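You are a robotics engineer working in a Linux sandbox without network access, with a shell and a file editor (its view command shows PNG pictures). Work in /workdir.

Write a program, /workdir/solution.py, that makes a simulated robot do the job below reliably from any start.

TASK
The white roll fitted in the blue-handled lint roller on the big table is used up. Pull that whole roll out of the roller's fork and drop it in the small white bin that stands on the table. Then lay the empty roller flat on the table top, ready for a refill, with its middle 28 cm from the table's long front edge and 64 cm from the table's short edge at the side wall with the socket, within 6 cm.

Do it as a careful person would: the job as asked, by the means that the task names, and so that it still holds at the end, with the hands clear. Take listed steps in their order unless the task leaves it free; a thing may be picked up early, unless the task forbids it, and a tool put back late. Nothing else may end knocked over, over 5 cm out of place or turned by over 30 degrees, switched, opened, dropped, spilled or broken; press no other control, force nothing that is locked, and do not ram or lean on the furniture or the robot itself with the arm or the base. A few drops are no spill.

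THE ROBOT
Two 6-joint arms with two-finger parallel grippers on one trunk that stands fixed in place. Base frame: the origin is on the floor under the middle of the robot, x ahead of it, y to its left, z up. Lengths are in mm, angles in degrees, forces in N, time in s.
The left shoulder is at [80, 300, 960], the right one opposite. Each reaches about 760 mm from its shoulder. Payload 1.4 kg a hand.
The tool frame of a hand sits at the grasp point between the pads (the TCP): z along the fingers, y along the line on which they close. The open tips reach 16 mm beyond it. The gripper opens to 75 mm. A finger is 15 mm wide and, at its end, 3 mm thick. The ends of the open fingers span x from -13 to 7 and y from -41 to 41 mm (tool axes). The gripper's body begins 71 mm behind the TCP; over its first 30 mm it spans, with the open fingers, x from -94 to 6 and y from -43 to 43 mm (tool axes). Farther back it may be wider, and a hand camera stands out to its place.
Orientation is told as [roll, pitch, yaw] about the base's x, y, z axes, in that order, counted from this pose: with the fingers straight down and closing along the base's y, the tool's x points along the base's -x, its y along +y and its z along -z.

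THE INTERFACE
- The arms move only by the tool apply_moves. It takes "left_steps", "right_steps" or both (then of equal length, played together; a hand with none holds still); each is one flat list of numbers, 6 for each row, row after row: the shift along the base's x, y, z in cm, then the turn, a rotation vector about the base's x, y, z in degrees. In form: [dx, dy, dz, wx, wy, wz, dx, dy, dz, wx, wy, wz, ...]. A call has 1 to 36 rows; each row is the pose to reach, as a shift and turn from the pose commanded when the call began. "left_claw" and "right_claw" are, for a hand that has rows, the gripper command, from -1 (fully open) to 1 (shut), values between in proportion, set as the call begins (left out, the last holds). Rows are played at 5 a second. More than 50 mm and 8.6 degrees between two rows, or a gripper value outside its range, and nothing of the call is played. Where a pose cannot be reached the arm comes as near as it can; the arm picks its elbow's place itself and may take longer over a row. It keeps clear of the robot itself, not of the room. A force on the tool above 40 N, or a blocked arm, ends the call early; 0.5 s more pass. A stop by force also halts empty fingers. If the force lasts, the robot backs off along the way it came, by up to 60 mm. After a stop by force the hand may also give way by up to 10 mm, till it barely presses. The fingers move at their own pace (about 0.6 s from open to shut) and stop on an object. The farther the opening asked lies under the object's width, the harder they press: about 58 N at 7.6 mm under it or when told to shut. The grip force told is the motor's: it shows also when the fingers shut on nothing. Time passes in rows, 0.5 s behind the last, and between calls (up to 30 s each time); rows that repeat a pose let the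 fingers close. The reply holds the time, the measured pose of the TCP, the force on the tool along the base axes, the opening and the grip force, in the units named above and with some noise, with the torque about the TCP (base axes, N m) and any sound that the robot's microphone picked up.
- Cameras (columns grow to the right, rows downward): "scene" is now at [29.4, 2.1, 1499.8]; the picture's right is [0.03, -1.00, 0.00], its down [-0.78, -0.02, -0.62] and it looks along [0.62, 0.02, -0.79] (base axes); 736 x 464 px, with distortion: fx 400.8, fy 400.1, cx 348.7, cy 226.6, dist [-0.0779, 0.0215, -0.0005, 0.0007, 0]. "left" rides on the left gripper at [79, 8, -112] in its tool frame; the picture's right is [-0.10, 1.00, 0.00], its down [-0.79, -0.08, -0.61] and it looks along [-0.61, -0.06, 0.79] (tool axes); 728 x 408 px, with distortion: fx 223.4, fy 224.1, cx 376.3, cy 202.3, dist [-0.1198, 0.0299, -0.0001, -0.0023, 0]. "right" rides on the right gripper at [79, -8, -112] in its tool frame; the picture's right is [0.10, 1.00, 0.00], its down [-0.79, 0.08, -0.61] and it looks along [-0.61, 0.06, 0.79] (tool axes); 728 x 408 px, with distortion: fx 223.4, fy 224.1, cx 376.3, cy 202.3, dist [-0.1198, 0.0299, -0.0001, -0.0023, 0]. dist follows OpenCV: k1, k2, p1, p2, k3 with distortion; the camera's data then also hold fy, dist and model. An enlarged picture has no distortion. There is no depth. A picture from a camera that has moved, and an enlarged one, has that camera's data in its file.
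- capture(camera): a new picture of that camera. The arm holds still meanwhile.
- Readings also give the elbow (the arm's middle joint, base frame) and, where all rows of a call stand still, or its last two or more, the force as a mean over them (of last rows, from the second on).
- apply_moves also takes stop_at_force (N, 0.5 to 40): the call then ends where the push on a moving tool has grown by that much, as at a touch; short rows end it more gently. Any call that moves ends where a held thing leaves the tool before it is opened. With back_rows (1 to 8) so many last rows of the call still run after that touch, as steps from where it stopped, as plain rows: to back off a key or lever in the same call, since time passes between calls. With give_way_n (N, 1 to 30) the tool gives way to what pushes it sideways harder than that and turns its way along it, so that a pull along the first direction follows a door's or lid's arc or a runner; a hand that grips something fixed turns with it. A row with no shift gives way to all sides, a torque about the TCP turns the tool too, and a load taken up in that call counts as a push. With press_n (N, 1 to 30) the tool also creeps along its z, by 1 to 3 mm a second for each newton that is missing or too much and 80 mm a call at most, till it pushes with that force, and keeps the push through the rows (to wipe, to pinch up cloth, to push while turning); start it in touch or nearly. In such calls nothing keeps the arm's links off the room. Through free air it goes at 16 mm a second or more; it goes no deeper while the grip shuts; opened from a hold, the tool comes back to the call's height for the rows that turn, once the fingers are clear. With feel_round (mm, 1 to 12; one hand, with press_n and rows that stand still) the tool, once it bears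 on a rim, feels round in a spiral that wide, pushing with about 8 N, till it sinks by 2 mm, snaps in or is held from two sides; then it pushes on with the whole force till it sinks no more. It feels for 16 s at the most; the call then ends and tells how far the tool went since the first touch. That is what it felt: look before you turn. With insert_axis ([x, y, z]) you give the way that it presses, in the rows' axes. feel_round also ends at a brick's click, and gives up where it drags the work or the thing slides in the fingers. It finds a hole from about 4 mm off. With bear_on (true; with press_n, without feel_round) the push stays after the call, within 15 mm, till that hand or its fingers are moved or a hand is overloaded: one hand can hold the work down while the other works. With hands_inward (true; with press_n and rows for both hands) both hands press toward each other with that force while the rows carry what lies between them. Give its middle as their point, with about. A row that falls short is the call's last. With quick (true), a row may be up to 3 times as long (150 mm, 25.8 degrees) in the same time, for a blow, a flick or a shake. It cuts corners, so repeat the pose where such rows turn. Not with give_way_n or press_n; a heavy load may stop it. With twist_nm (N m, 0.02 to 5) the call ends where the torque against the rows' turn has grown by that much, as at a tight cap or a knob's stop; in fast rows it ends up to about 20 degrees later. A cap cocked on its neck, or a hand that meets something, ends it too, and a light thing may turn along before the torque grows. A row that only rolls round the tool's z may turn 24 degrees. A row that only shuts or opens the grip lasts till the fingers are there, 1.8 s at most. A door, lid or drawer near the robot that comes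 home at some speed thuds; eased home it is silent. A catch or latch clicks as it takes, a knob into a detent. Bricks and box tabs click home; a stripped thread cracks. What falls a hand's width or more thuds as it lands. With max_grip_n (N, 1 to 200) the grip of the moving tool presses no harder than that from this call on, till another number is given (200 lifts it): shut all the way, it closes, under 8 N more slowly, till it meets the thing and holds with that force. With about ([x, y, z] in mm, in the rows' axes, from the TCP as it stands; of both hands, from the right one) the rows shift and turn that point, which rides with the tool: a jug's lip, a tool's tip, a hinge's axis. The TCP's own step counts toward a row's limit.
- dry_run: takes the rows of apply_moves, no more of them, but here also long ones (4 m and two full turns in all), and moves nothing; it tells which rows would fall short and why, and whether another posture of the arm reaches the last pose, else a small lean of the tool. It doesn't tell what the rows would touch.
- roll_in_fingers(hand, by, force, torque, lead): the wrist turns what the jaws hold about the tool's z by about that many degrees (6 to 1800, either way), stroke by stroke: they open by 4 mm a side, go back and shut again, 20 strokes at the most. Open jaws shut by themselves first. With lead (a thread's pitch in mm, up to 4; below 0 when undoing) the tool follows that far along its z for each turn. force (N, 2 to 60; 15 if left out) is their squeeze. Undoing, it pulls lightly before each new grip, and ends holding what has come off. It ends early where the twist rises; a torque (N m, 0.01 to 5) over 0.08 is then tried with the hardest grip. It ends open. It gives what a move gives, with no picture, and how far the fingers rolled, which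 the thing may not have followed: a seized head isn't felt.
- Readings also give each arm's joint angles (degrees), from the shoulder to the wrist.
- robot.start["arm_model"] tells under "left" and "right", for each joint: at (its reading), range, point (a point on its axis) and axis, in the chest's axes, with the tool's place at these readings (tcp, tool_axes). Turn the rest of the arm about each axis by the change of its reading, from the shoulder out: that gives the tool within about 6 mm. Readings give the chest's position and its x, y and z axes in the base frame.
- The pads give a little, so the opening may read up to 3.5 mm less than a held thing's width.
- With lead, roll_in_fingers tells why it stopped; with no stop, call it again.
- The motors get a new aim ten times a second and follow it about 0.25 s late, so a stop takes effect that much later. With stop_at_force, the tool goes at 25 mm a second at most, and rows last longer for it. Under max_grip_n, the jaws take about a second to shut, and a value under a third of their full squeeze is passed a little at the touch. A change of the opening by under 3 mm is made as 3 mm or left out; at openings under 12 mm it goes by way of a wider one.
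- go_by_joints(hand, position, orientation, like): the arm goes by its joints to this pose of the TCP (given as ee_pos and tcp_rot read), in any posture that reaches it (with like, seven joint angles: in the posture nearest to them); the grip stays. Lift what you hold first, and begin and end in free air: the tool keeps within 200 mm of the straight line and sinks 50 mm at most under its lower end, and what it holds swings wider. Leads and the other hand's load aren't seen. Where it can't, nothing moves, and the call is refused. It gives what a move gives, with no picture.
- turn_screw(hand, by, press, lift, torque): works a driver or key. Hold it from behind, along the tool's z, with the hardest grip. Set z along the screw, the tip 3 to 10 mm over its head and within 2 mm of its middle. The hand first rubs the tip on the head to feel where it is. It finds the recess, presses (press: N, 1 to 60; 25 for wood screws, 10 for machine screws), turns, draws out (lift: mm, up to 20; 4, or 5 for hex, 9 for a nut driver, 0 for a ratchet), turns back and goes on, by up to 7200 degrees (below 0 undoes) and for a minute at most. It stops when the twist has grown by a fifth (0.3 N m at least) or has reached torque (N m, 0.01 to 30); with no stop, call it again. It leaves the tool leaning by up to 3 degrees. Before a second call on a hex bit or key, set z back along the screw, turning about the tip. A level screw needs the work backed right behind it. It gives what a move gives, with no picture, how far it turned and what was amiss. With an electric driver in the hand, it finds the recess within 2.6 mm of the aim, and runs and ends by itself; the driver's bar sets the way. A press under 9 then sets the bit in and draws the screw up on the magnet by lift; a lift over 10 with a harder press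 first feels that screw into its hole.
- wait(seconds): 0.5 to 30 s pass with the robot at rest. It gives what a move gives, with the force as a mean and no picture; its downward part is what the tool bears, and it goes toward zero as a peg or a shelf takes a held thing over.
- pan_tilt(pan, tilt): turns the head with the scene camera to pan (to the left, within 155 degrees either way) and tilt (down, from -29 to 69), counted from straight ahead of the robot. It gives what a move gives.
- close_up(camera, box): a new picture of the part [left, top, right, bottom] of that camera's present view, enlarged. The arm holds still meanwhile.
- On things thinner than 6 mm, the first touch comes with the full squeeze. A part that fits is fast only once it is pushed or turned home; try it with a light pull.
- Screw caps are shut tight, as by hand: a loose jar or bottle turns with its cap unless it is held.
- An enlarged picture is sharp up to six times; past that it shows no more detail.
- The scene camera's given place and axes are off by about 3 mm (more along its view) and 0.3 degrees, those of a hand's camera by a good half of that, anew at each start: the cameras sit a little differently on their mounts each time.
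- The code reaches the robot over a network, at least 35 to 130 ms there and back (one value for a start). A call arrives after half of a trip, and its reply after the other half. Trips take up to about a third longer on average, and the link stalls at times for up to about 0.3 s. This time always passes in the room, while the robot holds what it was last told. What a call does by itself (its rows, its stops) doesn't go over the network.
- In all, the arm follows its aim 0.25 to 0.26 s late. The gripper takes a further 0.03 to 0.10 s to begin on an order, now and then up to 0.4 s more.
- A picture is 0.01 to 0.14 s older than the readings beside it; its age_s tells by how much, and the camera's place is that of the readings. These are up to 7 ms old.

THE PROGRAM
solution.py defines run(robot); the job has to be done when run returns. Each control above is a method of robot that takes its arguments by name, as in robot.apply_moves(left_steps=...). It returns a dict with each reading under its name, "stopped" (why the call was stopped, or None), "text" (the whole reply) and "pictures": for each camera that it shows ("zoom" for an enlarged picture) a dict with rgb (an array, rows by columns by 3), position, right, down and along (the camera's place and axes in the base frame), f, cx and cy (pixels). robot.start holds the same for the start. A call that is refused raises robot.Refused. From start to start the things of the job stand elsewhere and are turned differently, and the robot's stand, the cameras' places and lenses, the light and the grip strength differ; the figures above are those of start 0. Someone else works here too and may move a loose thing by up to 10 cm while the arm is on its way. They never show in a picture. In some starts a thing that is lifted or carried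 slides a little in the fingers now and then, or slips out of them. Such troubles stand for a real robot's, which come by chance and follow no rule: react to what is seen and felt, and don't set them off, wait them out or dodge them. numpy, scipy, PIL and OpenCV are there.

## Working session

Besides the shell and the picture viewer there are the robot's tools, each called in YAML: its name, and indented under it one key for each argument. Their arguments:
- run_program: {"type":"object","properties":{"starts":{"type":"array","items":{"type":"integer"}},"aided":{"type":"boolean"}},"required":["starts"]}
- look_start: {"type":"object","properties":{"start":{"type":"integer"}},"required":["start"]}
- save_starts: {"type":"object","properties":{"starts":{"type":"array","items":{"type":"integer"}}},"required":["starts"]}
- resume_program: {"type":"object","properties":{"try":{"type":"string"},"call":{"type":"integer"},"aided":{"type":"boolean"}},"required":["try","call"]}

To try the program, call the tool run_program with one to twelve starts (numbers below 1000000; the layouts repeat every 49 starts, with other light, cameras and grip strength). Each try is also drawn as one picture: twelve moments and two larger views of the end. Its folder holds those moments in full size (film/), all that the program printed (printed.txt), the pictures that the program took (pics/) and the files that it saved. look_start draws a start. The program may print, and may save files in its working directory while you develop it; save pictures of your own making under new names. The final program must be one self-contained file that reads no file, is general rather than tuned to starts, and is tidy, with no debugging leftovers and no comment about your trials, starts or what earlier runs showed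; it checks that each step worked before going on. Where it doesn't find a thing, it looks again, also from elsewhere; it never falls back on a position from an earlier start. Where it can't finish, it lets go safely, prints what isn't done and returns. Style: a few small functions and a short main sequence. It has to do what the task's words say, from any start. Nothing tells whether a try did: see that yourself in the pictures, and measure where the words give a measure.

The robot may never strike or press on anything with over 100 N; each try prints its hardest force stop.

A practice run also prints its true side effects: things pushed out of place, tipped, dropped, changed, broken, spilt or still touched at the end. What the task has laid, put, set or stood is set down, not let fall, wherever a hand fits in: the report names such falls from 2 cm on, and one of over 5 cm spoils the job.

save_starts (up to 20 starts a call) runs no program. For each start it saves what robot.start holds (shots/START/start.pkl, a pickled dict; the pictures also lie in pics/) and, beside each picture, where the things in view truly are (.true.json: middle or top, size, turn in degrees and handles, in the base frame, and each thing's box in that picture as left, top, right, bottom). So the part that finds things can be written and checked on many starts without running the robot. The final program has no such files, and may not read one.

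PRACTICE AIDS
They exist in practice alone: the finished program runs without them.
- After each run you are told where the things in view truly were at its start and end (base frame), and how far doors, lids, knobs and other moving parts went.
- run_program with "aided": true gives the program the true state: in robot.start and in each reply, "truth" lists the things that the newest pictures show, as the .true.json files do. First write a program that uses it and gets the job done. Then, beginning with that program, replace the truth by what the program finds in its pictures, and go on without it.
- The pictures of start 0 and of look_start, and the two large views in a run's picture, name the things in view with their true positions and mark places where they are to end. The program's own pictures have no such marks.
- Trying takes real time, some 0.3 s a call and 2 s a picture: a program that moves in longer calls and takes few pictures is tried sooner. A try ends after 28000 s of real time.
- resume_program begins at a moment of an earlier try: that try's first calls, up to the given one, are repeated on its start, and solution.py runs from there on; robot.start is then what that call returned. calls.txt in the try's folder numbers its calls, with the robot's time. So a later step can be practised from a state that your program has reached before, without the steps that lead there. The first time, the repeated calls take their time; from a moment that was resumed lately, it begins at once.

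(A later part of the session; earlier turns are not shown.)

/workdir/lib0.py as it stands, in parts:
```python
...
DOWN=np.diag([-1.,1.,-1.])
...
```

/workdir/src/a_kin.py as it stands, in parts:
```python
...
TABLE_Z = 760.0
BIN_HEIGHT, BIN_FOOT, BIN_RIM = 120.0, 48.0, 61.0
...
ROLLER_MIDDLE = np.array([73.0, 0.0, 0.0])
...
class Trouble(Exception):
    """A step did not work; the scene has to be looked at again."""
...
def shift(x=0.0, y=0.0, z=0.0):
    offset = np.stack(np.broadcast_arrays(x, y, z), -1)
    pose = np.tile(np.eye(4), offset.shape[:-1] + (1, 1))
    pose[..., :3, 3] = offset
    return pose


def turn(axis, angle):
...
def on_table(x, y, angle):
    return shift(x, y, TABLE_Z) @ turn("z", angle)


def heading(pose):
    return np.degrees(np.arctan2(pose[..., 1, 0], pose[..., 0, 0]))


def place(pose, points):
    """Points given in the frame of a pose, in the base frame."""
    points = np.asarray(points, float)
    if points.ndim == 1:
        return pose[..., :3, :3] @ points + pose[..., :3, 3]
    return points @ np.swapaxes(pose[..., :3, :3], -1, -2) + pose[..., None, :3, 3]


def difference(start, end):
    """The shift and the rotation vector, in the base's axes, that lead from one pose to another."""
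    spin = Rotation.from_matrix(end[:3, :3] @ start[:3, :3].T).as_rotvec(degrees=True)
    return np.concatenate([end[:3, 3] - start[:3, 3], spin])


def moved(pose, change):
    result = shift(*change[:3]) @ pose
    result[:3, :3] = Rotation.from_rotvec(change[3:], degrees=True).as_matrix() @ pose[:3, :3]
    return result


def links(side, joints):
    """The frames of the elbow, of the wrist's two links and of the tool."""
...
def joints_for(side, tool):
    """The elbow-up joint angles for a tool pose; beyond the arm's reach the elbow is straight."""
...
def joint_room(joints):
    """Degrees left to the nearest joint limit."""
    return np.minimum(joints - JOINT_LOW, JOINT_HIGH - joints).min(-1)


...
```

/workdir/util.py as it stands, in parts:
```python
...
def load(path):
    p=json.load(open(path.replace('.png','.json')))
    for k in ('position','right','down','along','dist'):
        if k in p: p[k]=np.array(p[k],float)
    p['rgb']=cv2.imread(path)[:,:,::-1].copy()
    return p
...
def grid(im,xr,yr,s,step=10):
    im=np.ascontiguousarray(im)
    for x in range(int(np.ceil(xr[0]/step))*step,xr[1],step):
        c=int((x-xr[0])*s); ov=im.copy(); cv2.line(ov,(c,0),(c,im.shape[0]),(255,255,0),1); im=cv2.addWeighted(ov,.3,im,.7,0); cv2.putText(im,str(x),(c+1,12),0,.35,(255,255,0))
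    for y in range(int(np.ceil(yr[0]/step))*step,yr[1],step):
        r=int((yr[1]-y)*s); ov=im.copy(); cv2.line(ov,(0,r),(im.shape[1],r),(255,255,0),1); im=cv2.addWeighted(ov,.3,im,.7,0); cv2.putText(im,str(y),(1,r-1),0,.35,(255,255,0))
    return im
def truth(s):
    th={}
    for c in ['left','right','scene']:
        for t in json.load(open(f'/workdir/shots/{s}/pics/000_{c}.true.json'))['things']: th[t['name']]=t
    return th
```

```bash
cd /workdir; cat > src/b_see.py <<'E'
# ---------------------------------------------------------------- seeing

CELL = 2.0
GRID = np.stack(np.meshgrid(np.arange(210.0, 1200.0, CELL), np.arange(-700.0, 500.0, CELL), indexing="ij"), -1)

# Middle line of the blue frame: x, y, half width. Its height falls from the axle to the tail.
YOKE = np.array([[14, 56.5, 4.3], [21, 54, 4.3], [27, 50, 4.3], [32, 44, 4.3], [35.5, 37, 4.3],
                 [38.5, 29, 4.3], [40.3, 21, 4.3]])
HANDLE = np.array([[x, 0, np.interp(x, [60, 90, 130], [8, 7.6, 9.3])] for x in range(58, 131, 8)])
BARS = [YOKE, YOKE * [1, -1, 1], HANDLE]
OUTLINE = np.vstack(BARS)
ALONG = np.vstack([np.gradient(bar[:, :2], axis=0) for bar in BARS])
AXLE_HEIGHT = {True: 19.0, False: 10.0}  # with and without the roll
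TAIL_X, TAIL_HEIGHT = 145.0, 5.0

Roller = namedtuple("Roller", "pose loaded")


def pixels(picture, points):
    """Where points appear in a picture; far outside it for those out of view."""
    ray = np.asarray(points, float) - picture["position"]
    depth = np.maximum(ray @ picture["along"], 1e-6)
    x, y = ray @ picture["right"] / depth, ray @ picture["down"] / depth
    k1, k2, p1, p2, k3 = picture.get("dist", np.zeros(5))
    rr = np.minimum(x * x + y * y, 6.0)
    gain = 1 + rr * (k1 + rr * (k2 + rr * k3))
    x, y = x * gain + 2 * p1 * x * y + p2 * (rr + 2 * x * x), y * gain + p1 * (rr + 2 * y * y) + 2 * p2 * x * y
    uv = np.stack([picture["cx"] + picture["f"] * x, picture["cy"] + picture.get("fy", picture["f"]) * y], -1)
    return np.clip(uv, -1e4, 1e4)


def colours(picture, uv):
    """Logarithmic colours at a 2-D array of pixels; NaN outside the picture."""
    image = np.log(cv2.GaussianBlur(picture["rgb"].astype(np.float32), (0, 0), 0.7) + 4)
    return cv2.remap(image, uv.astype(np.float32), None, cv2.INTER_LINEAR,
                     borderMode=cv2.BORDER_CONSTANT, borderValue=(np.nan,) * 3)


def top_view(picture, height, grid=GRID):
    """The picture laid onto a level plane at this height over the table."""
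    return colours(picture, pixels(picture, np.dstack([grid, np.full(grid.shape[:2], TABLE_Z + height)])))


def wood_colour(picture, centre, reach):
    """The table's colour, as the commonest one around a place."""
    steps = np.linspace(-reach, reach, 40)
    view = top_view(picture, 0, np.stack(np.meshgrid(steps, steps), -1) + centre[:2]).reshape(-1, 3)
    view = view[~np.isnan(view[:, 0])]
    if len(view) < 100:
        raise Trouble("the table is out of view")
    blueness = view[:, 2] - view[:, 1]
    return np.median(view[blueness <= np.percentile(blueness, 60)], axis=0)


def tints(view, wood):
    """Lightness, redness and blueness against the wood, which cancels light and colour cast."""
    red, green, blue = np.moveaxis(view - wood, -1, 0)
    return green, red - green, blue - green


def is_wood(view, wood):
    light, red, blue = tints(cv2.GaussianBlur(view, (0, 0), 1.0), wood)
    return (light > -1.0) & (light < 0.35) & (np.abs(red) < 0.13) & (blue < 0.13) & (blue > -0.2)


def blue_share(view, wood):
    _, red, blue = tints(view, wood)
    return np.nan_to_num(np.clip(np.minimum(-red / 0.36, blue / 0.36), 0, 1))


def is_white(view, wood):
    light, red, blue = tints(view, wood)
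    return (light > 0.5) & (np.abs(red) < 0.15) & (blue > 0.12)


def find_corner(picture, wood):
    """The table's front corner at the side wall: x runs along the front edge to it, y into the table."""
    view = top_view(picture, 0)
    labels, _ = ndimage.label(ndimage.binary_opening(is_wood(view, wood), iterations=2))
    areas = np.bincount(labels.ravel())
    top = (areas[labels] * CELL**2 > 4000) & (labels > 0)
    seen = ndimage.binary_erosion(~np.isnan(view[..., 0]), iterations=6)
    border = GRID[top & ~ndimage.binary_erosion(top) & seen]
    if len(border) < 300:
        return None
    angles = np.arange(0, 360, 0.25)
    reach = turn("z", angles)[:, :2, 0] @ border.T
    outmost = np.percentile(reach, 99, axis=1)
    on_edge = np.abs(reach - outmost[:, None] + 2) < 5
    length = on_edge.sum(1)
    front = np.argmax(np.minimum(length, np.roll(length, -360)) * (outmost < 0))
    side = (front + 360) % len(angles)
    if min(length[front], length[side]) < 80:
        return None
    normals = turn("z", angles[[front, side]])[:, :2, 0]
    edges = [np.median(reach[i, on_edge[i]]) + CELL / 2 for i in (front, side)]
    return on_table(*np.linalg.solve(normals, edges), angles[side])


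def find_bin(picture, wood):
    """The middle of the bin's foot, from the light ring of its rim; None if it isn't seen."""
    light, red, blue = tints(top_view(picture, BIN_HEIGHT), wood)
    pale = (light > 0.2) & (np.abs(red) < 0.12) & (blue > 0.08) & (blue < 0.3)
    light = np.nan_to_num(light)
    votes = np.zeros(light.shape)
    directions = turn("z", np.arange(0, 360, 10))[:, :2, 0]
    for direction in directions:
        rim, outside = (np.rint(-direction * r / CELL).astype(int) for r in (BIN_RIM - 3, BIN_RIM + 3))
        step = np.roll(light, rim, (0, 1)) - np.roll(light, outside, (0, 1))
        votes += np.roll(pale, rim, (0, 1)) * np.clip(step / 0.3, 0, 1) / len(directions)
    votes = ndimage.gaussian_filter(votes, 1.0)
    best = np.unravel_index(np.argmax(votes), votes.shape)
    return GRID[best] if votes[best] > 0.45 else None


def best_match(evidence, inside, outside):
    """Score and pose at which a pattern's inner points lie on the evidence and its outer ones off it."""
    size = int(np.linalg.norm(np.vstack([inside, outside]), axis=1).max() / CELL) + 2
    best = (-1.0, None)
    for angle in range(0, 360, 5):
        kernel = np.zeros((2 * size + 1,) * 2, np.float32)
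        for points, sign in ((inside, 1), (outside, -1)):
            cells = np.rint(points @ turn("z", angle)[:2, :2].T / CELL).astype(int) + size
            np.add.at(kernel, tuple(cells.T), sign / len(points))
        score = cv2.filter2D(evidence.astype(np.float32), -1, kernel, borderType=cv2.BORDER_CONSTANT)
        cell = np.unravel_index(np.argmax(score), score.shape)
        if score[cell] > best[0]:
            best = (score[cell], on_table(*GRID[cell], angle))
    return best


def spot_roller(picture, wood):
    """The roller's rough pose, or None."""
    across = ALONG[:, ::-1] * [1, -1] / np.linalg.norm(ALONG, axis=1, keepdims=True) * (OUTLINE[:, 2:] + 8)
    middle = OUTLINE[:, :2] - ROLLER_MIDDLE[:2]
    score, pose = best_match(blue_share(top_view(picture, 12), wood), middle,
                             np.vstack([middle + across, middle - across]))
    return pose @ shift(*-ROLLER_MIDDLE) if score > 0.4 else None


def frame_line(loaded):
    height = np.interp(OUTLINE[:, 0], [0, TAIL_X], [AXLE_HEIGHT[loaded], TAIL_HEIGHT])
    return np.column_stack([OUTLINE[:, :2], height])


def bar_middles(picture, wood, pose, loaded, reach):
    """Scan across the frame's bars: which points were found, their pixels and the scans' directions."""
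    line = frame_line(loaded)
    points = place(pose, line)
    uv = pixels(picture, points)
    tangent = pixels(picture, place(pose, line + 0.1 * np.pad(ALONG, ((0, 0), (0, 1))))) - uv
    normal = tangent[:, ::-1] * [1, -1] / (np.linalg.norm(tangent, axis=1, keepdims=True) + 1e-9)
    normal *= picture["f"] / np.maximum((points - picture["position"]) @ picture["along"], 30)[:, None]
    steps = np.arange(-reach - 14, reach + 14, 0.25)
    blue = blue_share(colours(picture, uv[:, None] + steps[:, None] * normal[:, None]), wood) > 0.5
    found, offsets = [], []
    for i, row in enumerate(ndimage.binary_closing(blue, np.ones((1, 9), bool))):
        edges = steps[np.flatnonzero(np.diff(row, prepend=False, append=False)).clip(max=len(steps) - 1)]
        runs = [(a + b) / 2 for a, b in edges.reshape(-1, 2)
                if 0.7 < (b - a) / (2 * OUTLINE[i, 2]) < 1.6 and abs(a + b) / 2 < reach]
        if runs:
            found.append(i)
            offsets.append(min(runs, key=abs))
    return found, uv[found] + np.array(offsets)[:, None] * normal[found], normal[found]


def fit_roller(picture, guess, loaded, spread, start=None):
    """Fit the frame to a picture; spread is how far each of the guess's six numbers may be off."""
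    wood = wood_colour(picture, place(guess, ROLLER_MIDDLE), 110)
    change = np.zeros(6) if start is None else difference(guess, start)
    for reach in (9, 6, 3):
        found, seen, normal = bar_middles(picture, wood, moved(guess, change), loaded, reach)
        if len(found) < 10:
            return None

        def misfit(change):
            gap = pixels(picture, place(moved(guess, change), frame_line(loaded)[found])) - seen
            return np.concatenate([(gap * normal).sum(1) / (normal**2).sum(1), 0.5 * change / spread])

        fit = least_squares(misfit, change, loss="soft_l1", f_scale=0.7)
        change = fit.x
    good = np.array(found)[np.abs(fit.fun[:len(found)]) < 1.5]
    on_yoke = np.sum(good < 2 * len(YOKE))
    return moved(guess, change) if on_yoke >= 5 and len(good) - on_yoke >= 4 else None


E
cat > t3.py <<'E'
import sys,time
from util import load,truth
exec(open('src/a_kin.py').read()+open('src/b_see.py').read())
np.set_printoptions(precision=1,suppress=True,linewidth=200)
for s in range(0,60,int(sys.argv[1])):
    p=load(f'shots/{s}/pics/000_scene.png'); th=truth(s); t0=time.time()
    wood=wood_colour(p,np.array([450,60]),170)
    c=find_corner(p,wood); b=find_bin(p,wood); r=spot_roller(p,wood)
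    tc=np.array(th['clothes care table']['top'][:2]); d=np.array(th['blue roller drum']['centre']); h=np.array(th['blue lint roller']['centre'])-d
    R=on_table(d[0],d[1],np.degrees(np.arctan2(h[1],h[0])))
    f=None if r is None else fit_roller(p,r,True,np.array([20,20,.01,.01,.01,10]))
    print(s,'corner',None if c is None else (place(np.linalg.inv(on_table(*tc,-45)),c[:3,3])[:2],round(heading(c),1)),'bin',None if b is None else b-th['table bin']['centre'][:2],'rol',None if r is None else difference(R,r)[[0,1,5]],None if f is None else difference(R,f)[[0,1,5]],'%.1f'%(time.time()-t0))
E
python3 t3.py 1 | sed 's/np.float64//;s/array//'
```

```text
0 corner (([ 823.8, -485.6]), (-45.5)) bin [15.  1.] rol [21.8  0.5 -0.4] [19.6  2.4  0.2] 1.2
1 corner (([ 805.6, -501.2]), (-45.2)) bin [-3. -6.] rol [ -4.1 -10.1   0.6] [ -7.5 -10.9   0.8] 1.0
2 corner (([ 589.6, -485.7]), (-44.3)) bin [-3.  5.] rol [0.1 7.8 0.9] [-3.3  7.6 -0.6] 1.0
3 corner (([ 826.3, -480.7]), (-43.5)) bin [-1. -5.] rol [ 4.8  2.1 -0.5] [ 2.8 -0.8 -0.7] 1.0
4 corner None bin [-5.  3.] rol [-4.5  1.9  1.7] None 1.0
5 corner None bin [6. 4.] rol [10.2  5.1  2.2] [7.5 4.7 0.7] 0.9
6 corner (([ 819.6, -484.2]), (-44.3)) bin [ 3. -6.] rol [11.4 -5.   2.6] [ 7.8 -4.5 -0.2] 0.9
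7 corner (([ 802. , -474.4]), (-43.7)) bin [-6.  9.] rol [-0.3 10.1  3. ] [-4.8 10.4 -0.6] 1.0
8 corner None bin [3. 0.] rol [ 9.1  5.1 -0. ] [ 5.8  4.  -0.2] 0.9
9 corner (([ 803.5, -505.7]), (-46.2)) bin [0. 0.] rol [-3.1  2.1 -0. ] [-4.   1.3  0.2] 0.9
10 corner (([ 813.3, -477.1]), (-44.0)) bin [2. 6.] rol [0.6 1.6 1.1] [-0.7  0.8 -0.2] 1.0
11 corner (([ 816.7, -469.1]), (-43.0)) bin [-2.  5.] rol [-1.1  5.3  2.5] [-4.9  2.7 -0.1] 0.9
12 corner (([ 823.7, -476.6]), (-43.5)) bin [ 3. -2.] rol [ 6.5 -1.1 -2.5] [ 3.6 -1.9 -0.1] 0.9
13 corner (([ 828.9, -475.5]), (-43.7)) bin [ 4. -1.] rol [8.1 1.8 2.6] [ 4.2  2.9 -0.3] 1.0
14 corner (([ 823.4, -477.7]), (-44.0)) bin [ 4. -1.] rol [6.9 3.8 0.9] [4.1 2.5 0.2] 0.9
15 corner None bin [-1.  4.] rol [ 2.3 -4.1 -0.2] [ 0.1 -2.8  0.2] 0.9
16 corner (([ 808.8, -507.9]), (-46.8)) bin [8. 0.] rol [ 7.9 -3.2 -2.8] [ 3.6 -1.2 -0.5] 1.0
17 corner (([ 811.3, -488.6]), (-43.7)) bin [-5. -4.] rol [ 0.  -3.  -0.8] [-1.3 -2.5 -0.1] 0.9
18 corner (([ 828.1, -476.9]), (-44.0)) bin [ 7. -2.] rol [11.5  1.1  1.5] [ 8.9  1.  -0.2] 0.9
19 corner (([ 819. , -477.8]), (-43.7)) bin [3. 0.] rol [ 5.  -3.4  0.1] [ 3.7 -1.5  0.3] 1.0
20 corner None bin [-1.  6.] rol [2.1 9.5 0.7] [ 0.4  8.6 -0.6] 0.9
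21 corner (([ 565.2, -512.6]), (-47.3)) bin [-3. -3.] rol [-1.8  2.5  1.1] [-5.2 -0.5 -0.1] 0.9
22 corner None bin [-1. -1.] rol [ 4.8 -0.5  1.7] [ 1.5 -0.2  0.4] 1.0
23 corner None bin [4. 1.] rol [10.8  0.5  0.6] [6.8 0.7 0.6] 0.9
24 corner (([ 823.5, -478.2]), (-44.0)) bin [4. 1.] rol [4.7 4.1 2.2] [ 1.6  5.  -0.5] 0.9
25 corner (([ 806.5, -496.1]), (-45.8)) bin [4. 3.] rol [ 3.5  3.1 -0.2] [-0.5  5.2  0.7] 1.0
26 corner (([ 824.2, -475.7]), (-44.0)) bin [6. 2.] rol [ 6.8 -0.1 -2.8] [ 3.1  1.1 -0.2] 0.9
27 corner (([ 798.7, -504.6]), (-46.2)) bin [-1.  3.] rol [ 3.4 -4.3 -1.9] [ 1.1 -3.3 -0.3] 1.0
28 corner (([ 815.3, -468.9]), (-43.3)) bin [2. 7.] rol [ 4.9  1.5 -4. ] [-0.4  1.9  0.4] 1.0
29 corner (([ 809. , -482.2]), (-44.3)) bin [0. 2.] rol [1.8 8.1 5. ] [-2.4  4.3  0.8] 0.9
30 corner (([ 807.2, -469.8]), (-43.5)) bin [-1.  7.] rol [-0.8  3.5  0.6] [-3.4  2.9  0.6] 1.0
31 corner None bin [2. 2.] rol [7.6 6.3 3.7] [ 2.9  6.1 -0.3] 1.0
32 corner (([ 797.3, -503. ]), (-46.2)) bin [-1.  3.] rol [ 6.8 -0.1 -0.9] [ 3.1  0.5 -0. ] 1.0
33 corner (([ 569.7, -497. ]), (-45.5)) bin [-9.  6.] rol [-6.2  0.9 -1.7] [-9.1  2.4 -0.3] 1.0
34 corner (([ 812.8, -483.5]), (-44.8)) bin [4. 4.] rol [ 9.1  3.7 -0.5] [ 6.5  2.8 -0.8] 1.0
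35 corner (([ 836.6, -485. ]), (-44.0)) bin [ 6. -8.] rol [12.2 -6.1 -2.8] None 1.0
36 corner (([ 818.3, -475.4]), (-44.0)) bin [5. 2.] rol [5.7 6.1 3. ] [ 2.7  6.1 -0.2] 1.0
37 corner None bin [0. 8.] rol [ 9.1  7.7 -1.3] [ 7.   6.8 -0.8] 1.0
38 corner None bin [-5.  4.] rol [-1.1 -2.1 -4.4] [-6.2 -1.5 -0.5] 1.0
39 corner None bin [ 5. -1.] rol [10.1  6.1  1.6] [6.5 5.7 0.1] 1.0
40 corner None bin [ 9. -2.] rol [8.6 4.4 2.7] [ 4.1  2.9 -0.2] 1.0
41 corner (([ 822.4, -474.1]), (-44.0)) bin [5. 4.] rol [11.4  6.  -2.1] [7.9 4.9 0.5] 1.0
42 corner (([ 815.3, -477.1]), (-44.3)) bin [3. 2.] rol [ 6.2  6.1 -0.9] [ 2.2  4.  -1. ] 0.9
43 corner (([ 561.5, -513. ]), (-47.3)) bin [-4. -3.] rol [-2.4  1.4  1.1] [-5.9  0.7 -0.4] 0.9
44 corner None bin [-5.  7.] rol [2.5 8.8 1.5] [-2.2  8.9  0. ] 1.0
45 corner (([ 810.9, -481.5]), (-44.0)) bin [-3.  4.] rol [-0.1 -5.2 -2.2] [-5.4 -3.3  0.2] 0.9
46 corner (([ 565.8, -506.3]), (-47.0)) bin [0. 2.] rol [ 6.1  1.9 -4.4] [ 3.3  0.5 -0.3] 1.0
47 corner (([ 806.2, -484.9]), (-44.5)) bin [-1.  4.] rol [-3.3  2.6  0.5] None 1.0
48 corner None bin [7. 4.] rol [ 9.7 10.1  2.2] [ 5.9  8.8 -0.1] 0.9
49 corner (([ 810.1, -481.9]), (-44.5)) bin [3. 3.] rol [ 9.8  0.5 -0.4] [7.6 1.4 0. ] 1.0
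50 corner (([ 823.4, -493.9]), (-44.5)) bin [-1. -8.] rol [-2.1 -8.1  0.6] [ -5.5 -10.    0.8] 1.0
51 corner (([ 821.7, -476.4]), (-42.8)) bin [-5. -3.] rol [-1.9  1.8  0.9] [-4.6  1.7 -0.6] 1.0
52 corner (([ 817.8, -485.4]), (-44.8)) bin [ 5. -1.] rol [10.8  4.1 -0.5] [ 9.1  2.4 -0.5] 1.0
53 corner None bin [3. 3.] rol [1.5 3.9 1.7] None 1.0
54 corner (([ 830.7, -476.2]), (-43.7)) bin [ 6. -4.] rol [10.2 -0.9  2.2] [7.3 0.3 0.1] 1.0
55 corner None bin [5. 4.] rol [11.4  5.   2.6] [7.3 4.5 0.3] 1.0
56 corner (([ 808.7, -475.6]), (-43.5)) bin [-6.  3.] rol [-2.3  4.1  3. ] [-5.6  3.3 -0.8] 1.0
57 corner (([ 614.1, -474.1]), (-42.8)) bin [-5.  2.] rol [ 3.1  3.1 -0. ] [-0.   2.8 -0.2] 1.0
58 corner (([ 823.1, -472.1]), (-43.0)) bin [4. 0.] rol [ 0.9  6.1 -0. ] [0.3 5.3 0.3] 1.0
59 corner (([ 798.9, -494.2]), (-44.8)) bin [-8.  2.] rol [-7.4 -2.4  1.1] None 1.0
```

```bash
cd /workdir; python3 - <<'E'
s=open('src/b_see.py').read()
a=s.index('    angles = np.arange(0, 360, 0.25)'); b=s.index('def find_bin')
s=s[:a]+'''    reach = turn("z", np.arange(360))[:, :2, 0] @ border.T
    outmost = np.percentile(reach, 98, axis=1)
    on_edge = np.abs(reach - outmost[:, None] + 3) < 8
    length = on_edge.sum(1)
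    angle = np.argmax(np.roll(length, 90) * length * (np.roll(outmost, 90) < 0))
    side, front = border[on_edge[angle]], border[on_edge[angle - 90]]
    if min(len(side), len(front)) < 80:
        return None

    def off_edges(corner):
        axes = turn("z", corner[2])[:2, :2]
        return np.concatenate([(side - corner[:2]) @ axes[:, 0], (front - corner[:2]) @ axes[:, 1]])

    corner = least_squares(off_edges, [*side.mean(0), angle], loss="soft_l1").x
    beyond = side + 30 * turn("z", corner[2])[:2, 0]
    light, _, blue = tints(top_view(picture, 0, beyond[None]), wood)
    return on_table(*corner) if np.mean((light > -0.75) & (blue > 0.3)) > 0.6 else None


'''+s[b:]
s+='''def sight_roller(picture, guess, loaded):
    """The roller's pose as a hand's camera sees it, which takes in that arm's own errors; or None."""
    steps = np.arange(-42, 43, 3.0)
    tries = shift(*np.array(list(itertools.product(steps, steps, (-10, 0, 10)))).T) @ guess
    view = colours(picture, pixels(picture, place(tries, frame_line(loaded))))
    score = blue_share(view, wood_colour(picture, place(guess, ROLLER_MIDDLE), 110)).mean(1)
    return fit_roller(picture, guess, loaded, np.array([15, 15, 8, 4, 4, 4]), tries[np.argmax(score)])


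def holds_roll(picture, wood, pose):
    """Whether the white roll is in the fork."""
    top = np.array([[[x, y, 2 * ROLL_RADIUS - 3] for y in range(-40, 41, 8)] for x in (-6, 0, 6)])
    return bool(is_white(colours(picture, pixels(picture, place(pose, top))), wood).mean() > 0.8)


def distance_to(mask):
    return ndimage.distance_transform_edt(~mask) * CELL


def map_table(picture, wood, roller, bin_at):
    """Maps of the distance to the nearest spot that is not bare table, and to the nearest raised thing."""
    view = top_view(picture, 0)
    local = place(np.linalg.inv(roller.pose), np.dstack([GRID, np.full(GRID.shape[:2], TABLE_Z)]))
    known = np.linalg.norm(GRID - bin_at, axis=-1) < BIN_FOOT + 28
    for x, y, _, radius in FOOTPRINT[roller.loaded]:
        known |= np.hypot(local[..., 0] - x, local[..., 1] - y) < radius + 26
    eye = picture["position"] - [0, 0, TABLE_Z]
    hidden = np.zeros_like(known)
    for height in np.linspace(0, BIN_HEIGHT, 9):
        scale = eye[2] / (eye[2] - height)
        hidden |= np.linalg.norm(GRID - eye[:2] - (bin_at - eye[:2]) * scale, axis=-1) < bin_radius(height) * scale
    covered = ndimage.binary_opening(~is_wood(view, wood) & ~known, iterations=2)
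    light, red, _ = tints(view, wood)
    raised = ndimage.binary_opening((light > 0.3) & (red < 0.1) & covered & (distance_to(hidden) > 8), iterations=2)
    return distance_to(covered | hidden), distance_to(raised)


'''
s=s.replace('''Roller = namedtuple("Roller", "pose loaded")
''','''# The roller as balls: x, y, z, radius.
FRAME_BALLS = np.array([[x, y, 12, r] for x, y, r in [*OUTLINE[::2], (143, 0, 9), (0, 56, 10), (0, -56, 10)]])
ROLL_BALLS = np.array([[0, y, ROLL_RADIUS, ROLL_RADIUS + 2] for y in (-40, -14, 14, 40)])
FOOTPRINT = {False: FRAME_BALLS, True: np.vstack([FRAME_BALLS, ROLL_BALLS])}

Roller = namedtuple("Roller", "pose loaded")
Scene = namedtuple("Scene", "roller bin goal bare raised")


def bin_radius(height):
    return np.interp(height, [0, BIN_HEIGHT], [BIN_FOOT, BIN_RIM])
''')
open('src/b_see.py','w').write(s)
E
cat > src/c_plan.py <<'E'
# ---------------------------------------------------------------- planning

# The arm as balls (x, y, z, radius) in the frames of the elbow, the wrist and the tool.
ELBOW_BALLS = np.array([[10, 0, z, 42] for z in (60, 120, 180, 240)])
WRIST_BALLS = np.array([[0, 0, 0, 40], [70, 0, 10, 42], [30, 0, 50, 42]])
HAND_BALLS = np.array(
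    [[x, y * sign, z, r] for sign in (1, -1) for x, y, z, r in
     [(-3, 20, 4, 10), (-12, 22, -22, 18), (-12, 28, -60, 22), (-45, 28, -60, 22), (-76, 26, -72, 20)]]
    + [[-44, 0, -95, 48], [-44, 0, -130, 36], [30, 0, -118, 18], [79, 0, -112, 26]])
HELD_ROLL_BALLS = np.array([[x, 0, 7, ROLL_RADIUS + 2] for x in (-45, 0, 45)])
RAISED_HEIGHT = 52.0
HOVER, LIFT = 80.0, 24.0
PARK = {"left": np.array([45.0, 15, 95, 60, 0, 0]), "right": np.array([-45.0, 15, 95, 60, 0, 0])}

Carry = namedtuple("Carry", "side grasp path")


def handle_grasp(x, camera_turn, tilt):
    """The tool's pose in the roller's frame, with the fingertips on the table beside the handle."""
    return shift(x, 0, 7 * abs(np.sin(np.radians(tilt)))) @ turn("z", camera_turn) @ turn("y", -tilt) @ DOWN @ shift(z=-16)


def roll_grasp(camera_turn, lean):
    """The tool's pose in the roller's frame, round the roll and leaning away from the handle."""
    return shift(z=ROLL_RADIUS) @ turn("y", -lean) @ turn("z", camera_turn) @ DOWN @ shift(z=-7)


HOLD_GRASP = handle_grasp(68, 180, 35)
PULL_GRASP = roll_grasp(-90, 16)
CARRY_GRASPS = [handle_grasp(66, camera_turn, tilt) for camera_turn in (180, 0) for tilt in (0, 30)]
FRAME_GRASPS = CARRY_GRASPS + [handle_grasp(125, 180, 0), handle_grasp(125, 180, 35), handle_grasp(125, 0, -32)]


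def carried(pose, balls):
    centres = place(pose, balls[:, :3])
    return np.concatenate([centres, np.broadcast_to(balls[:, 3:], centres.shape[:-1] + (1,))], -1)


def arm_balls(side, joints, load=HELD_ROLL_BALLS[:0]):
    sets = (ELBOW_BALLS, WRIST_BALLS, np.vstack([HAND_BALLS, load]))
    return np.concatenate([carried(frame, balls) for frame, balls in zip(links(side, joints), sets)], -2)


def map_value(table_map, balls):
    cells = np.rint((balls[..., :2] - GRID[0, 0]) / CELL).astype(int)
    return table_map[cells[..., 0].clip(0, len(GRID) - 1), cells[..., 1].clip(0, GRID.shape[1] - 1)]


def room_gap(scene, balls):
    """The least gap between balls and the bin or the raised things on the table."""
    height, radius = balls[..., 2] - TABLE_Z, balls[..., 3]
    beside = np.linalg.norm(balls[..., :2] - scene.bin, axis=-1) - bin_radius(height)
    to_bin = np.hypot(beside.clip(0), (height - BIN_HEIGHT).clip(0))
    to_things = np.hypot(map_value(scene.raised, balls), (height - RAISED_HEIGHT).clip(0))
    return (np.minimum(to_bin, to_things) - radius).min(-1)


def ball_gaps(one, other):
    distance = np.linalg.norm(one[..., :, None, :3] - other[..., None, :, :3], axis=-1)
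    return distance - one[..., :, None, 3] - other[..., None, :, 3]


def arm_ease(scene, side, tool, heights=(0, HOVER / 2, HOVER)):
    """How freely an arm takes poses and those above them: its least gap, a degree of joint room as 3 mm."""
    ease = np.inf
    for height in heights:
        joints = joints_for(side, shift(z=height) @ tool)
        ease = np.minimum(ease, np.minimum(3 * joint_room(joints), room_gap(scene, arm_balls(side, joints))))
    return ease


def lying_ease(scene, poses):
    """How freely the roller lies at poses on the bare table."""
    balls = carried(poses, FOOTPRINT[scene.roller.loaded])
    return np.minimum((map_value(scene.bare, balls) - balls[..., 3]).min(-1), room_gap(scene, balls))


def pull_ease(scene, poses):
    """How freely both arms can pull the roll out with the roller at these poses."""
    holder, puller = (arm_balls(side, joints_for(side, poses @ grasp))
                      for side, grasp in ((HOLDER, HOLD_GRASP), (PULLER, PULL_GRASP)))
    gaps = ball_gaps(holder, puller)
    gaps[..., -len(HAND_BALLS):, -len(HAND_BALLS):] = np.inf  # the two grasps keep the hands apart
    off_goal = np.linalg.norm(place(poses, ROLLER_MIDDLE)[..., :2] - scene.goal, axis=-1)
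    return np.min([arm_ease(scene, HOLDER, poses @ HOLD_GRASP), arm_ease(scene, PULLER, poses @ PULL_GRASP),
                   gaps.min((-1, -2)), lying_ease(scene, poses) + 15, off_goal - 60], axis=0)


def roller_poses(xs, ys, angles):
    """Poses with the roller's middle at all these places and headings."""
    return on_table(*np.array(list(itertools.product(xs, ys, angles))).T) @ shift(*-ROLLER_MIDDLE)


def carry_path(scene, side, grasp, target):
    """The freest low path for the gripped roller, straight or bowed: its ease and the roller's poses."""
    ends = np.array([scene.roller.pose, target])
    joints = joints_for(side, ends @ grasp)
    by_wrist = np.diff(joints[:, 0] + joints[:, 5])[0]
    spin = (np.diff(heading(ends))[0] - by_wrist + 180) % 360 - 180 + by_wrist
    start, end = place(ends, ROLLER_MIDDLE)[:, :2]
    count = int(max(np.linalg.norm(end - start) / 15, abs(spin) / 6, 8)) + 1
    share = np.linspace(0, 1, count)[:, None]
    bows = np.array([(0, 0), *(r * turn("z", a)[:2, 0] for r in (40, 80, 130) for a in range(0, 360, 45))])
    track = start + share * (end - start) + np.sin(np.pi * share) * bows[:, None]
    paths = on_table(track[..., 0], track[..., 1], heading(ends[0]) + share[:, 0] * spin) @ shift(*-ROLLER_MIDDLE)
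    ease = np.minimum(arm_ease(scene, side, paths @ grasp, [LIFT]), lying_ease(scene, paths) + 20)
    ease = np.minimum(ease, room_gap(scene, carried(paths, FOOTPRINT[scene.roller.loaded]))).min(1)
    best = np.argmax(np.minimum(ease, 30) - 0.02 * np.linalg.norm(bows, axis=1))
    return ease[best], paths[best]


def plan_carry(scene, targets, worth, grasps, enough):
    """The best one-handed move of the roller to one of the targets, each worth so much ease; or None."""
    targets, worth = targets[worth > 0], worth[worth > 0]
    change = np.linalg.inv(scene.roller.pose) @ targets
    effort = np.abs(heading(change)) / 90 + np.linalg.norm(change[:, :2, 3], axis=1) / 200
    options = []
    for side, (rank, grasp) in itertools.product(ARM_AXIS, enumerate(grasps)):
        at_start = arm_ease(scene, side, scene.roller.pose @ grasp)
        if at_start > 0:
            ease = np.minimum(np.minimum(worth, arm_ease(scene, side, targets @ grasp)), min(at_start + 10, enough))
            cost = effort + 0.5 * rank
            options += [(ease[i], cost[i], side, grasp, targets[i]) for i in np.argsort(cost - ease)[:12]]
    best, best_score = None, -np.inf
    for ease, cost, side, grasp, target in sorted(options, key=lambda o: o[1] - o[0]):
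        if ease > 0 and ease - cost > best_score:
            on_way, path = carry_path(scene, side, grasp, target)
            if on_way > 0 and min(ease, on_way + 10) - cost > best_score:
                best, best_score = Carry(side, grasp, path), min(ease, on_way + 10) - cost
    return best


def plan_to_work_place(scene):
    """A move that brings the roller to where both hands can work on it."""
    targets = roller_poses(np.arange(280, 521, 15), np.arange(-30, 241, 15), np.arange(70, 161, 10))
    return plan_carry(scene, targets, pull_ease(scene, targets), CARRY_GRASPS, 40)


def plan_to_goal(scene):
    """A move that lays the roller as near to its place as the bin and the arms' reach allow."""
    steps = np.arange(-48, 49, 8)
    targets = roller_poses(scene.goal[0] + steps, scene.goal[1] + steps, np.arange(0, 360, 10))
    off_goal = np.linalg.norm(place(targets, ROLLER_MIDDLE)[:, :2] - scene.goal, axis=1)
    worth = np.minimum(lying_ease(scene, targets), 0.5 * (58 - off_goal))
    return plan_carry(scene, targets, worth, FRAME_GRASPS, 30)


def plan_travel(scene, side, start, end, other_arm, load):
    """Joint angles for a free move that keeps over the table's things and off the other arm."""
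    best, best_score = None, -np.inf
    for rises in itertools.product((0, 8, 16, 26), repeat=2):
        vias = [q + [0, -rise, 0, min(rise, max(JOINT_HIGH[3] - 4 - q[3], 0)), 0, 0] for q, rise in zip((start, end), rises)]
        corners = [start, *vias, end]
        legs = [np.linspace(a, b, int(np.ceil(np.abs(b - a) @ [0.26, 0.26, 0.2, 0.15, 0.15, 0.14])) + 1)[1:]
                for a, b in zip(corners, corners[1:])]
        path = np.vstack([start, *legs])
        gap = np.inf
        if scene:
            balls = arm_balls(side, path, load)
            over_table = (balls[..., 2] - balls[..., 3]).min(-1) - TABLE_Z - 30
            gap = np.min([room_gap(scene, balls), ball_gaps(balls, other_arm).min((-1, -2)), over_table], axis=0)
            gap = (np.minimum(gap, 45) - min(gap[0], gap[-1], 45)).min()
        score = min(gap, 0) - 0.15 * sum(rises)
        if score > best_score:
            best, best_score = path, score
    return best


def plan_drop(scene, side):
    """The pose that holds the roll nearly upright in the bin's mouth, and the one above it."""
    azimuth, tilt = np.array(list(itertools.product(range(-120, 121, 10), (55, 65, 75)))).T
    poses = shift(*scene.bin, TABLE_Z + BIN_HEIGHT + 26) @ turn("z", azimuth) @ turn("y", -tilt) @ DOWN @ shift(z=-7)
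    joints = joints_for(side, poses)
    room = np.minimum(joint_room(joints), joint_room(joints_for(side, shift(z=70) @ poses)))
    best = np.argmax(np.minimum(room, 15) + 0.2 * tilt - 0.05 * np.abs(joints[:, 4]))
    if room[best] < 0:
        raise Trouble("the bin is out of reach")
    return poses[best], shift(z=70) @ poses[best]


E
cat > t4.py <<'E'
import sys,time
from util import truth
exec(''.join(open(f'src/{n}.py').read() for n in ('a_kin','b_see','c_plan')))
np.set_printoptions(precision=0,suppress=True,linewidth=200)
def fake(s,dbin=(0,0)):
    th=truth(s); tc=np.array(th['clothes care table']['top'][:2]); d=np.array(th['blue roller drum']['centre']); h=np.array(th['blue lint roller']['centre'])-d
    R=on_table(d[0],d[1],np.degrees(np.arctan2(h[1],h[0]))); b=np.array(th['table bin']['centre'][:2])+dbin
    def poly(P):
        m=np.zeros(GRID.shape[:2],np.uint8); cv2.fillPoly(m,[np.rint((np.array(P,float)-[547,371]+tc-GRID[0,0])/CELL).astype(np.int32)[:,::-1].copy()],1); return m>0
    raised=poly([[673,305],[620,266],[682,175],[745,215]])|poly([[851,322],[756,381],[726,336],[821,277]])
    cov=raised|poly([[6,684],[358,331],[430,400],[500,560],[774,558],[538,1016]])|poly([[690,0],[800,-110],[1130,200],[1000,330]])|((GRID-tc)@[.7071,.7071]<-485)
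    eye=np.array([20,0,735.]); hidden=np.zeros_like(cov)
    for height in np.linspace(0,120,9):
        sc=eye[2]/(eye[2]-height); hidden|=np.linalg.norm(GRID-eye[:2]-(b-eye[:2])*sc,axis=-1)<bin_radius(height)*sc
    return Scene(Roller(R,True),b,tc+[-24,-271.5],distance_to(cov|hidden),distance_to(raised))
def gname(g):
    for i,G in enumerate(FRAME_GRASPS):
        if np.allclose(G,g): return i
def desc(sc,c):
    if c is None: return 'NONE'
    e,_=carry_path(sc,c.side,c.grasp,c.path[-1]); T=c.path[-1]
    return '%s g%d to %s %4.0f ease st %.0f way %.0f end %.0f lie %.0f'%(c.side[0],gname(c.grasp),place(T,ROLLER_MIDDLE)[:2],heading(T),arm_ease(sc,c.side,sc.roller.pose@c.grasp),e,arm_ease(sc,c.side,T@c.grasp),lying_ease(sc,T))
if __name__=='__main__':
  for s in (map(int,sys.argv[1:]) if len(sys.argv)>1 else range(49)):
    sc=fake(s); t0=time.time(); pe=pull_ease(sc,sc.roller.pose); out='%2d pe %4.0f '%(s,pe); W=sc.roller.pose
    if pe<20:
        c=plan_to_work_place(sc); out+=desc(sc,c)
        if c is None: print(out); continue
        W=c.path[-1]; out+=' pe %.0f'%pull_ease(sc,W)
    t1=time.time()
    sc=sc._replace(roller=Roller(W,False)); c=plan_to_goal(sc); out+=' | '+desc(sc,c)
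    if c: out+=' off %.0f'%np.linalg.norm(place(c.path[-1],ROLLER_MIDDLE)[:2]-sc.goal)
    d,_=plan_drop(sc,'right'); q=joints_for('right',d)
    print(out,'| drop %.0f %.0f %.0f'%(np.degrees(np.arccos(-d[2,2])),joint_room(q),arm_ease(sc,'right',d,[0])),'%.1f %.1f'%(t1-t0,time.time()-t1))
E
python3 t4.py
```

```text
 0 pe -162 l g3 to [445. 180.]   70 ease st 67 way 61 end 64 lie 128 pe 42 | l g0 to [523. 100.]   60 ease st 93 way 65 end 32 lie 96 off 0 | drop 75 29 20 0.2 0.4
 1 pe  -50 l g0 to [325. 180.]  110 ease st 80 way 85 end 80 lie 94 pe 42 | l g1 to [523. 100.]   80 ease st 52 way 47 end 58 lie 34 off 0 | drop 75 16 20 0.2 0.3
 2 pe   15 l g0 to [475. 120.]   70 ease st 53 way 84 end 67 lie 117 pe 41 | l g1 to [559.  64.]  100 ease st 65 way 72 end 51 lie 72 off 0 | drop 75 20 20 0.2 0.4
 3 pe  -56 l g2 to [310. 165.]   70 ease st 108 way 78 end 81 lie 58 pe 45 | l g0 to [488.  64.]   70 ease st 97 way 66 end 34 lie 74 off 0 | drop 75 29 20 0.2 0.4
 4 pe  -51 l g1 to [355.  15.]  130 ease st 111 way 47 end 121 lie 27 pe 42 | l g5 to [649. -34.]  140 ease st 59 way 47 end 21 lie 57 off 18 | drop 75 24 20 0.2 0.6
 5 pe  -17 l g0 to [340. 120.]   70 ease st 46 way 46 end 111 lie 39 pe 41 | l g1 to [559.  -7.]  120 ease st 101 way 30 end 29 lie 30 off 0 | drop 75 37 20 0.2 0.4
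 6 pe  -91 l g3 to [445. 150.]   70 ease st 160 way 51 end 51 lie 49 pe 54 | l g3 to [594.  28.]    0 ease st 51 way 51 end 29 lie 92 off 0 | drop 75 33 20 0.2 0.4
 7 pe   48  | l g1 to [559.  -8.]  120 ease st 148 way 65 end 29 lie 95 off 0 | drop 75 25 20 0.0 0.3
 8 pe   -6 l g0 to [355. 105.]   70 ease st 57 way 57 end 105 lie 47 pe 40 | l g1 to [559.  -8.]  120 ease st 105 way 65 end 29 lie 95 off 0 | drop 75 48 20 0.2 0.4
 9 pe  -25 l g0 to [325.  75.]  130 ease st 74 way 68 end 96 lie 48 pe 43 | l g0 to [523. 100.]   60 ease st 96 way 65 end 32 lie 101 off 0 | drop 75 17 20 0.2 0.5
10 pe  -43 l g0 to [295.   0.]  150 ease st 73 way 11 end 83 lie 51 pe 41 | l g0 to [488.  64.]   70 ease st 83 way 67 end 34 lie 107 off 0 | drop 75 17 20 0.5 0.5
11 pe  -25 l g0 to [340. 165.]  110 ease st 92 way 111 end 111 lie 93 pe 43 | l g1 to [559.  64.]  110 ease st 65 way 70 end 81 lie 93 off 0 | drop 75 41 20 0.2 0.3
12 pe -127 l g2 to [370.  90.]   70 ease st 42 way 58 end 58 lie 101 pe 40 | l g1 to [523.  28.]   80 ease st 109 way 68 end 30 lie 115 off 0 | drop 75 26 20 0.2 0.4
13 pe   38  | l g1 to [559.  -8.]  120 ease st 110 way 63 end 29 lie 64 off 0 | drop 75 15 20 0.0 0.5
14 pe   24  | l g0 to [488.  64.]   70 ease st 116 way 38 end 34 lie 61 off 0 | drop 75 15 20 0.0 0.3
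15 pe  -89 r g1 to [280.  30.]  150 ease st 107 way 74 end 74 lie 62 pe 42 | l g1 to [559.  -8.]  150 ease st 77 way 81 end 63 lie 83 off 0 | drop 75 24 20 0.2 0.6
16 pe  -54 l g0 to [340. 165.]  110 ease st 74 way 62 end 111 lie 42 pe 43 | l g1 to [523.  28.]  110 ease st 65 way 52 end 82 lie 52 off 0 | drop 75 18 20 0.2 0.3
17 pe -115 l g2 to [370. 150.]   70 ease st 72 way 57 end 85 lie 51 pe 50 | l g1 to [594. 100.]  120 ease st 78 way 74 end 50 lie 80 off 0 | drop 75 51 20 0.2 0.4
18 pe  -98 l g2 to [355. 165.]   70 ease st 98 way 47 end 90 lie 27 pe 42 | l g1 to [523.  28.]   80 ease st 72 way 47 end 30 lie 74 off 0 | drop 75 18 20 0.2 0.4
19 pe  -92 l g3 to [460. 165.]   70 ease st 130 way 61 end 61 lie 100 pe 48 | l g1 to [559.  64.]  100 ease st 58 way 58 end 51 lie 82 off 0 | drop 75 26 20 0.2 0.4
20 pe   -8 l g0 to [400. 135.]   70 ease st 34 way 36 end 60 lie 80 pe 41 | l g0 to [491.  60.] -120 ease st 60 way 13 end 11 lie 36 off 45 | drop 75 42 20 0.2 0.1
21 pe  -25 l g0 to [280.  45.]  140 ease st 40 way 47 end 95 lie 58 pe 40 | NONE | drop 75 43 20 0.2 0.1
22 pe  -81 l g3 to [475. 150.]   70 ease st 95 way 58 end 58 lie 120 pe 42 | l g1 to [559.  64.]  100 ease st 62 way 51 end 51 lie 48 off 0 | drop 75 16 20 0.2 0.4
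23 pe  -36 l g2 to [370. 105.]   70 ease st 74 way 65 end 65 lie 68 pe 42 | l g5 to [594.  28.]  170 ease st 59 way 31 end 47 lie 30 off 0 | drop 75 22 20 0.2 0.3
24 pe   57  | l g5 to [594.  28.]  100 ease st 157 way 65 end 29 lie 97 off 0 | drop 75 23 20 0.0 0.4
25 pe  -42 l g0 to [355.  15.]  130 ease st 43 way 47 end 66 lie 27 pe 42 | l g1 to [559.  64.]  130 ease st 121 way 47 end 114 lie 102 off 0 | drop 75 30 20 0.2 0.6
26 pe  -50 l g0 to [340.  45.]  130 ease st 34 way 57 end 82 lie 37 pe 44 | l g1 to [559.  64.]  130 ease st 96 way 57 end 114 lie 102 off 0 | drop 75 29 20 0.2 0.4
27 pe  -87 r g0 to [280.  30.]  150 ease st 72 way 61 end 94 lie 62 pe 42 | l g1 to [523.  28.]  150 ease st 77 way 81 end 129 lie 83 off 0 | drop 75 15 20 0.2 0.6
28 pe  -56 l g0 to [460. 165.]   70 ease st 51 way 51 end 85 lie 100 pe 48 | l g1 to [559.  64.]  100 ease st 58 way 58 end 51 lie 97 off 0 | drop 75 17 20 0.2 0.3
29 pe  -25 l g0 to [280. 240.]   90 ease st 84 way 25 end 60 lie 62 pe 40 | l g1 to [555. 132.]  180 ease st 40 way 12 end 10 lie 8 off 45 | drop 75 28 20 0.2 0.0
30 pe  -61 r g0 to [370. -30.]  130 ease st 64 way 58 end 90 lie 55 pe 43 | l g1 to [559.  -8.]  130 ease st 158 way 75 end 50 lie 102 off 0 | drop 75 45 20 0.2 0.6
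31 pe  -25 l g0 to [445. 150.]   80 ease st 81 way 54 end 84 lie 39 pe 50 | l g3 to [559.   0.]   -0 ease st 18 way 18 end 27 lie 39 off 8 | drop 75 30 20 0.2 0.2
32 pe -170 l g2 to [385. 165.]   70 ease st 55 way 67 end 94 lie 47 pe 51 | l g1 to [523.  28.]   80 ease st 67 way 67 end 30 lie 80 off 0 | drop 75 23 20 0.2 0.4
33 pe  -67 l g0 to [325. 165.]  110 ease st 53 way 64 end 72 lie 52 pe 43 | l g1 to [547.  76.] -160 ease st 54 way 5 end 4 lie 12 off 54 | drop 75 30 20 0.2 0.1
34 pe -145 l g2 to [295. 180.]   70 ease st 103 way 46 end 71 lie 29 pe 44 | l g1 to [523.  28.]   80 ease st 73 way 45 end 30 lie 79 off 0 | drop 75 25 20 0.2 0.4
35 pe -159 l g3 to [445. 180.]   70 ease st 85 way 64 end 64 lie 78 pe 42 | l g3 to [559.  64.]    0 ease st 64 way 35 end 43 lie 35 off 0 | drop 75 22 20 0.2 0.3
36 pe   48  | l g1 to [559.  -8.]  120 ease st 148 way 65 end 29 lie 95 off 0 | drop 75 40 20 0.0 0.3
37 pe -151 l g3 to [475. 135.]   70 ease st 35 way 38 end 50 lie 80 pe 56 | l g1 to [559.  -8.]  120 ease st 64 way 65 end 29 lie 92 off 0 | drop 75 22 20 0.2 0.4
38 pe  -46 l g1 to [295.  60.]  140 ease st 45 way 47 end 63 lie 27 pe 42 | l g1 to [586.  28.]  140 ease st 63 way 47 end 39 lie 100 off 8 | drop 75 38 20 0.2 0.6
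39 pe  -16 l g0 to [355. 120.]   70 ease st 46 way 46 end 108 lie 68 pe 43 | l g1 to [559.  64.]  100 ease st 97 way 81 end 51 lie 97 off 0 | drop 75 36 20 0.2 0.4
40 pe  -28 r g0 to [370. -30.]  130 ease st 69 way 75 end 90 lie 55 pe 43 | l g1 to [559.  -8.]  130 ease st 158 way 75 end 50 lie 92 off 0 | drop 75 44 20 0.2 0.5
41 pe -179 l g2 to [295. 195.]   70 ease st 61 way 47 end 68 lie 27 pe 42 | l g3 to [488.  72.]   10 ease st 26 way 26 end 26 lie 31 off 8 | drop 75 21 20 0.2 0.2
42 pe  -25 l g0 to [370. 225.]   80 ease st 64 way 37 end 94 lie 33 pe 43 | l g3 to [496.  80.]  -20 ease st 35 way 22 end 21 lie 22 off 18 | drop 75 15 20 0.1 0.1
43 pe  -25 l g0 to [310.  75.]  130 ease st 42 way 56 end 74 lie 88 pe 43 | NONE | drop 75 38 20 0.2 0.0
44 pe   41  | l g3 to [594. 100.]   30 ease st 60 way 35 end 32 lie 33 off 0 | drop 75 33 20 0.0 0.4
45 pe  -56 l g0 to [280.  30.]  150 ease st 63 way 63 end 96 lie 62 pe 42 | l g1 to [523.  28.]  150 ease st 77 way 81 end 129 lie 83 off 0 | drop 75 27 20 0.2 0.5
46 pe -185 r g0 to [310.  75.]  130 ease st 47 way 35 end 54 lie 88 pe 46 | l g1 to [559.   0.]  180 ease st 64 way 28 end 27 lie 24 off 8 | drop 75 24 20 0.2 0.3
47 pe  -25 l g0 to [340. 165.]  110 ease st 94 way 98 end 82 lie 101 pe 43 | l g1 to [523. 100.]  100 ease st 65 way 34 end 64 lie 32 off 0 | drop 75 18 20 0.1 0.2
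48 pe  -25 l g0 to [430. 135.]   90 ease st 59 way 49 end 83 lie 31 pe 42 | l g1 to [559.  -8.]  120 ease st 133 way 51 end 29 lie 76 off 0 | drop 75 30 20 0.2 0.3
```

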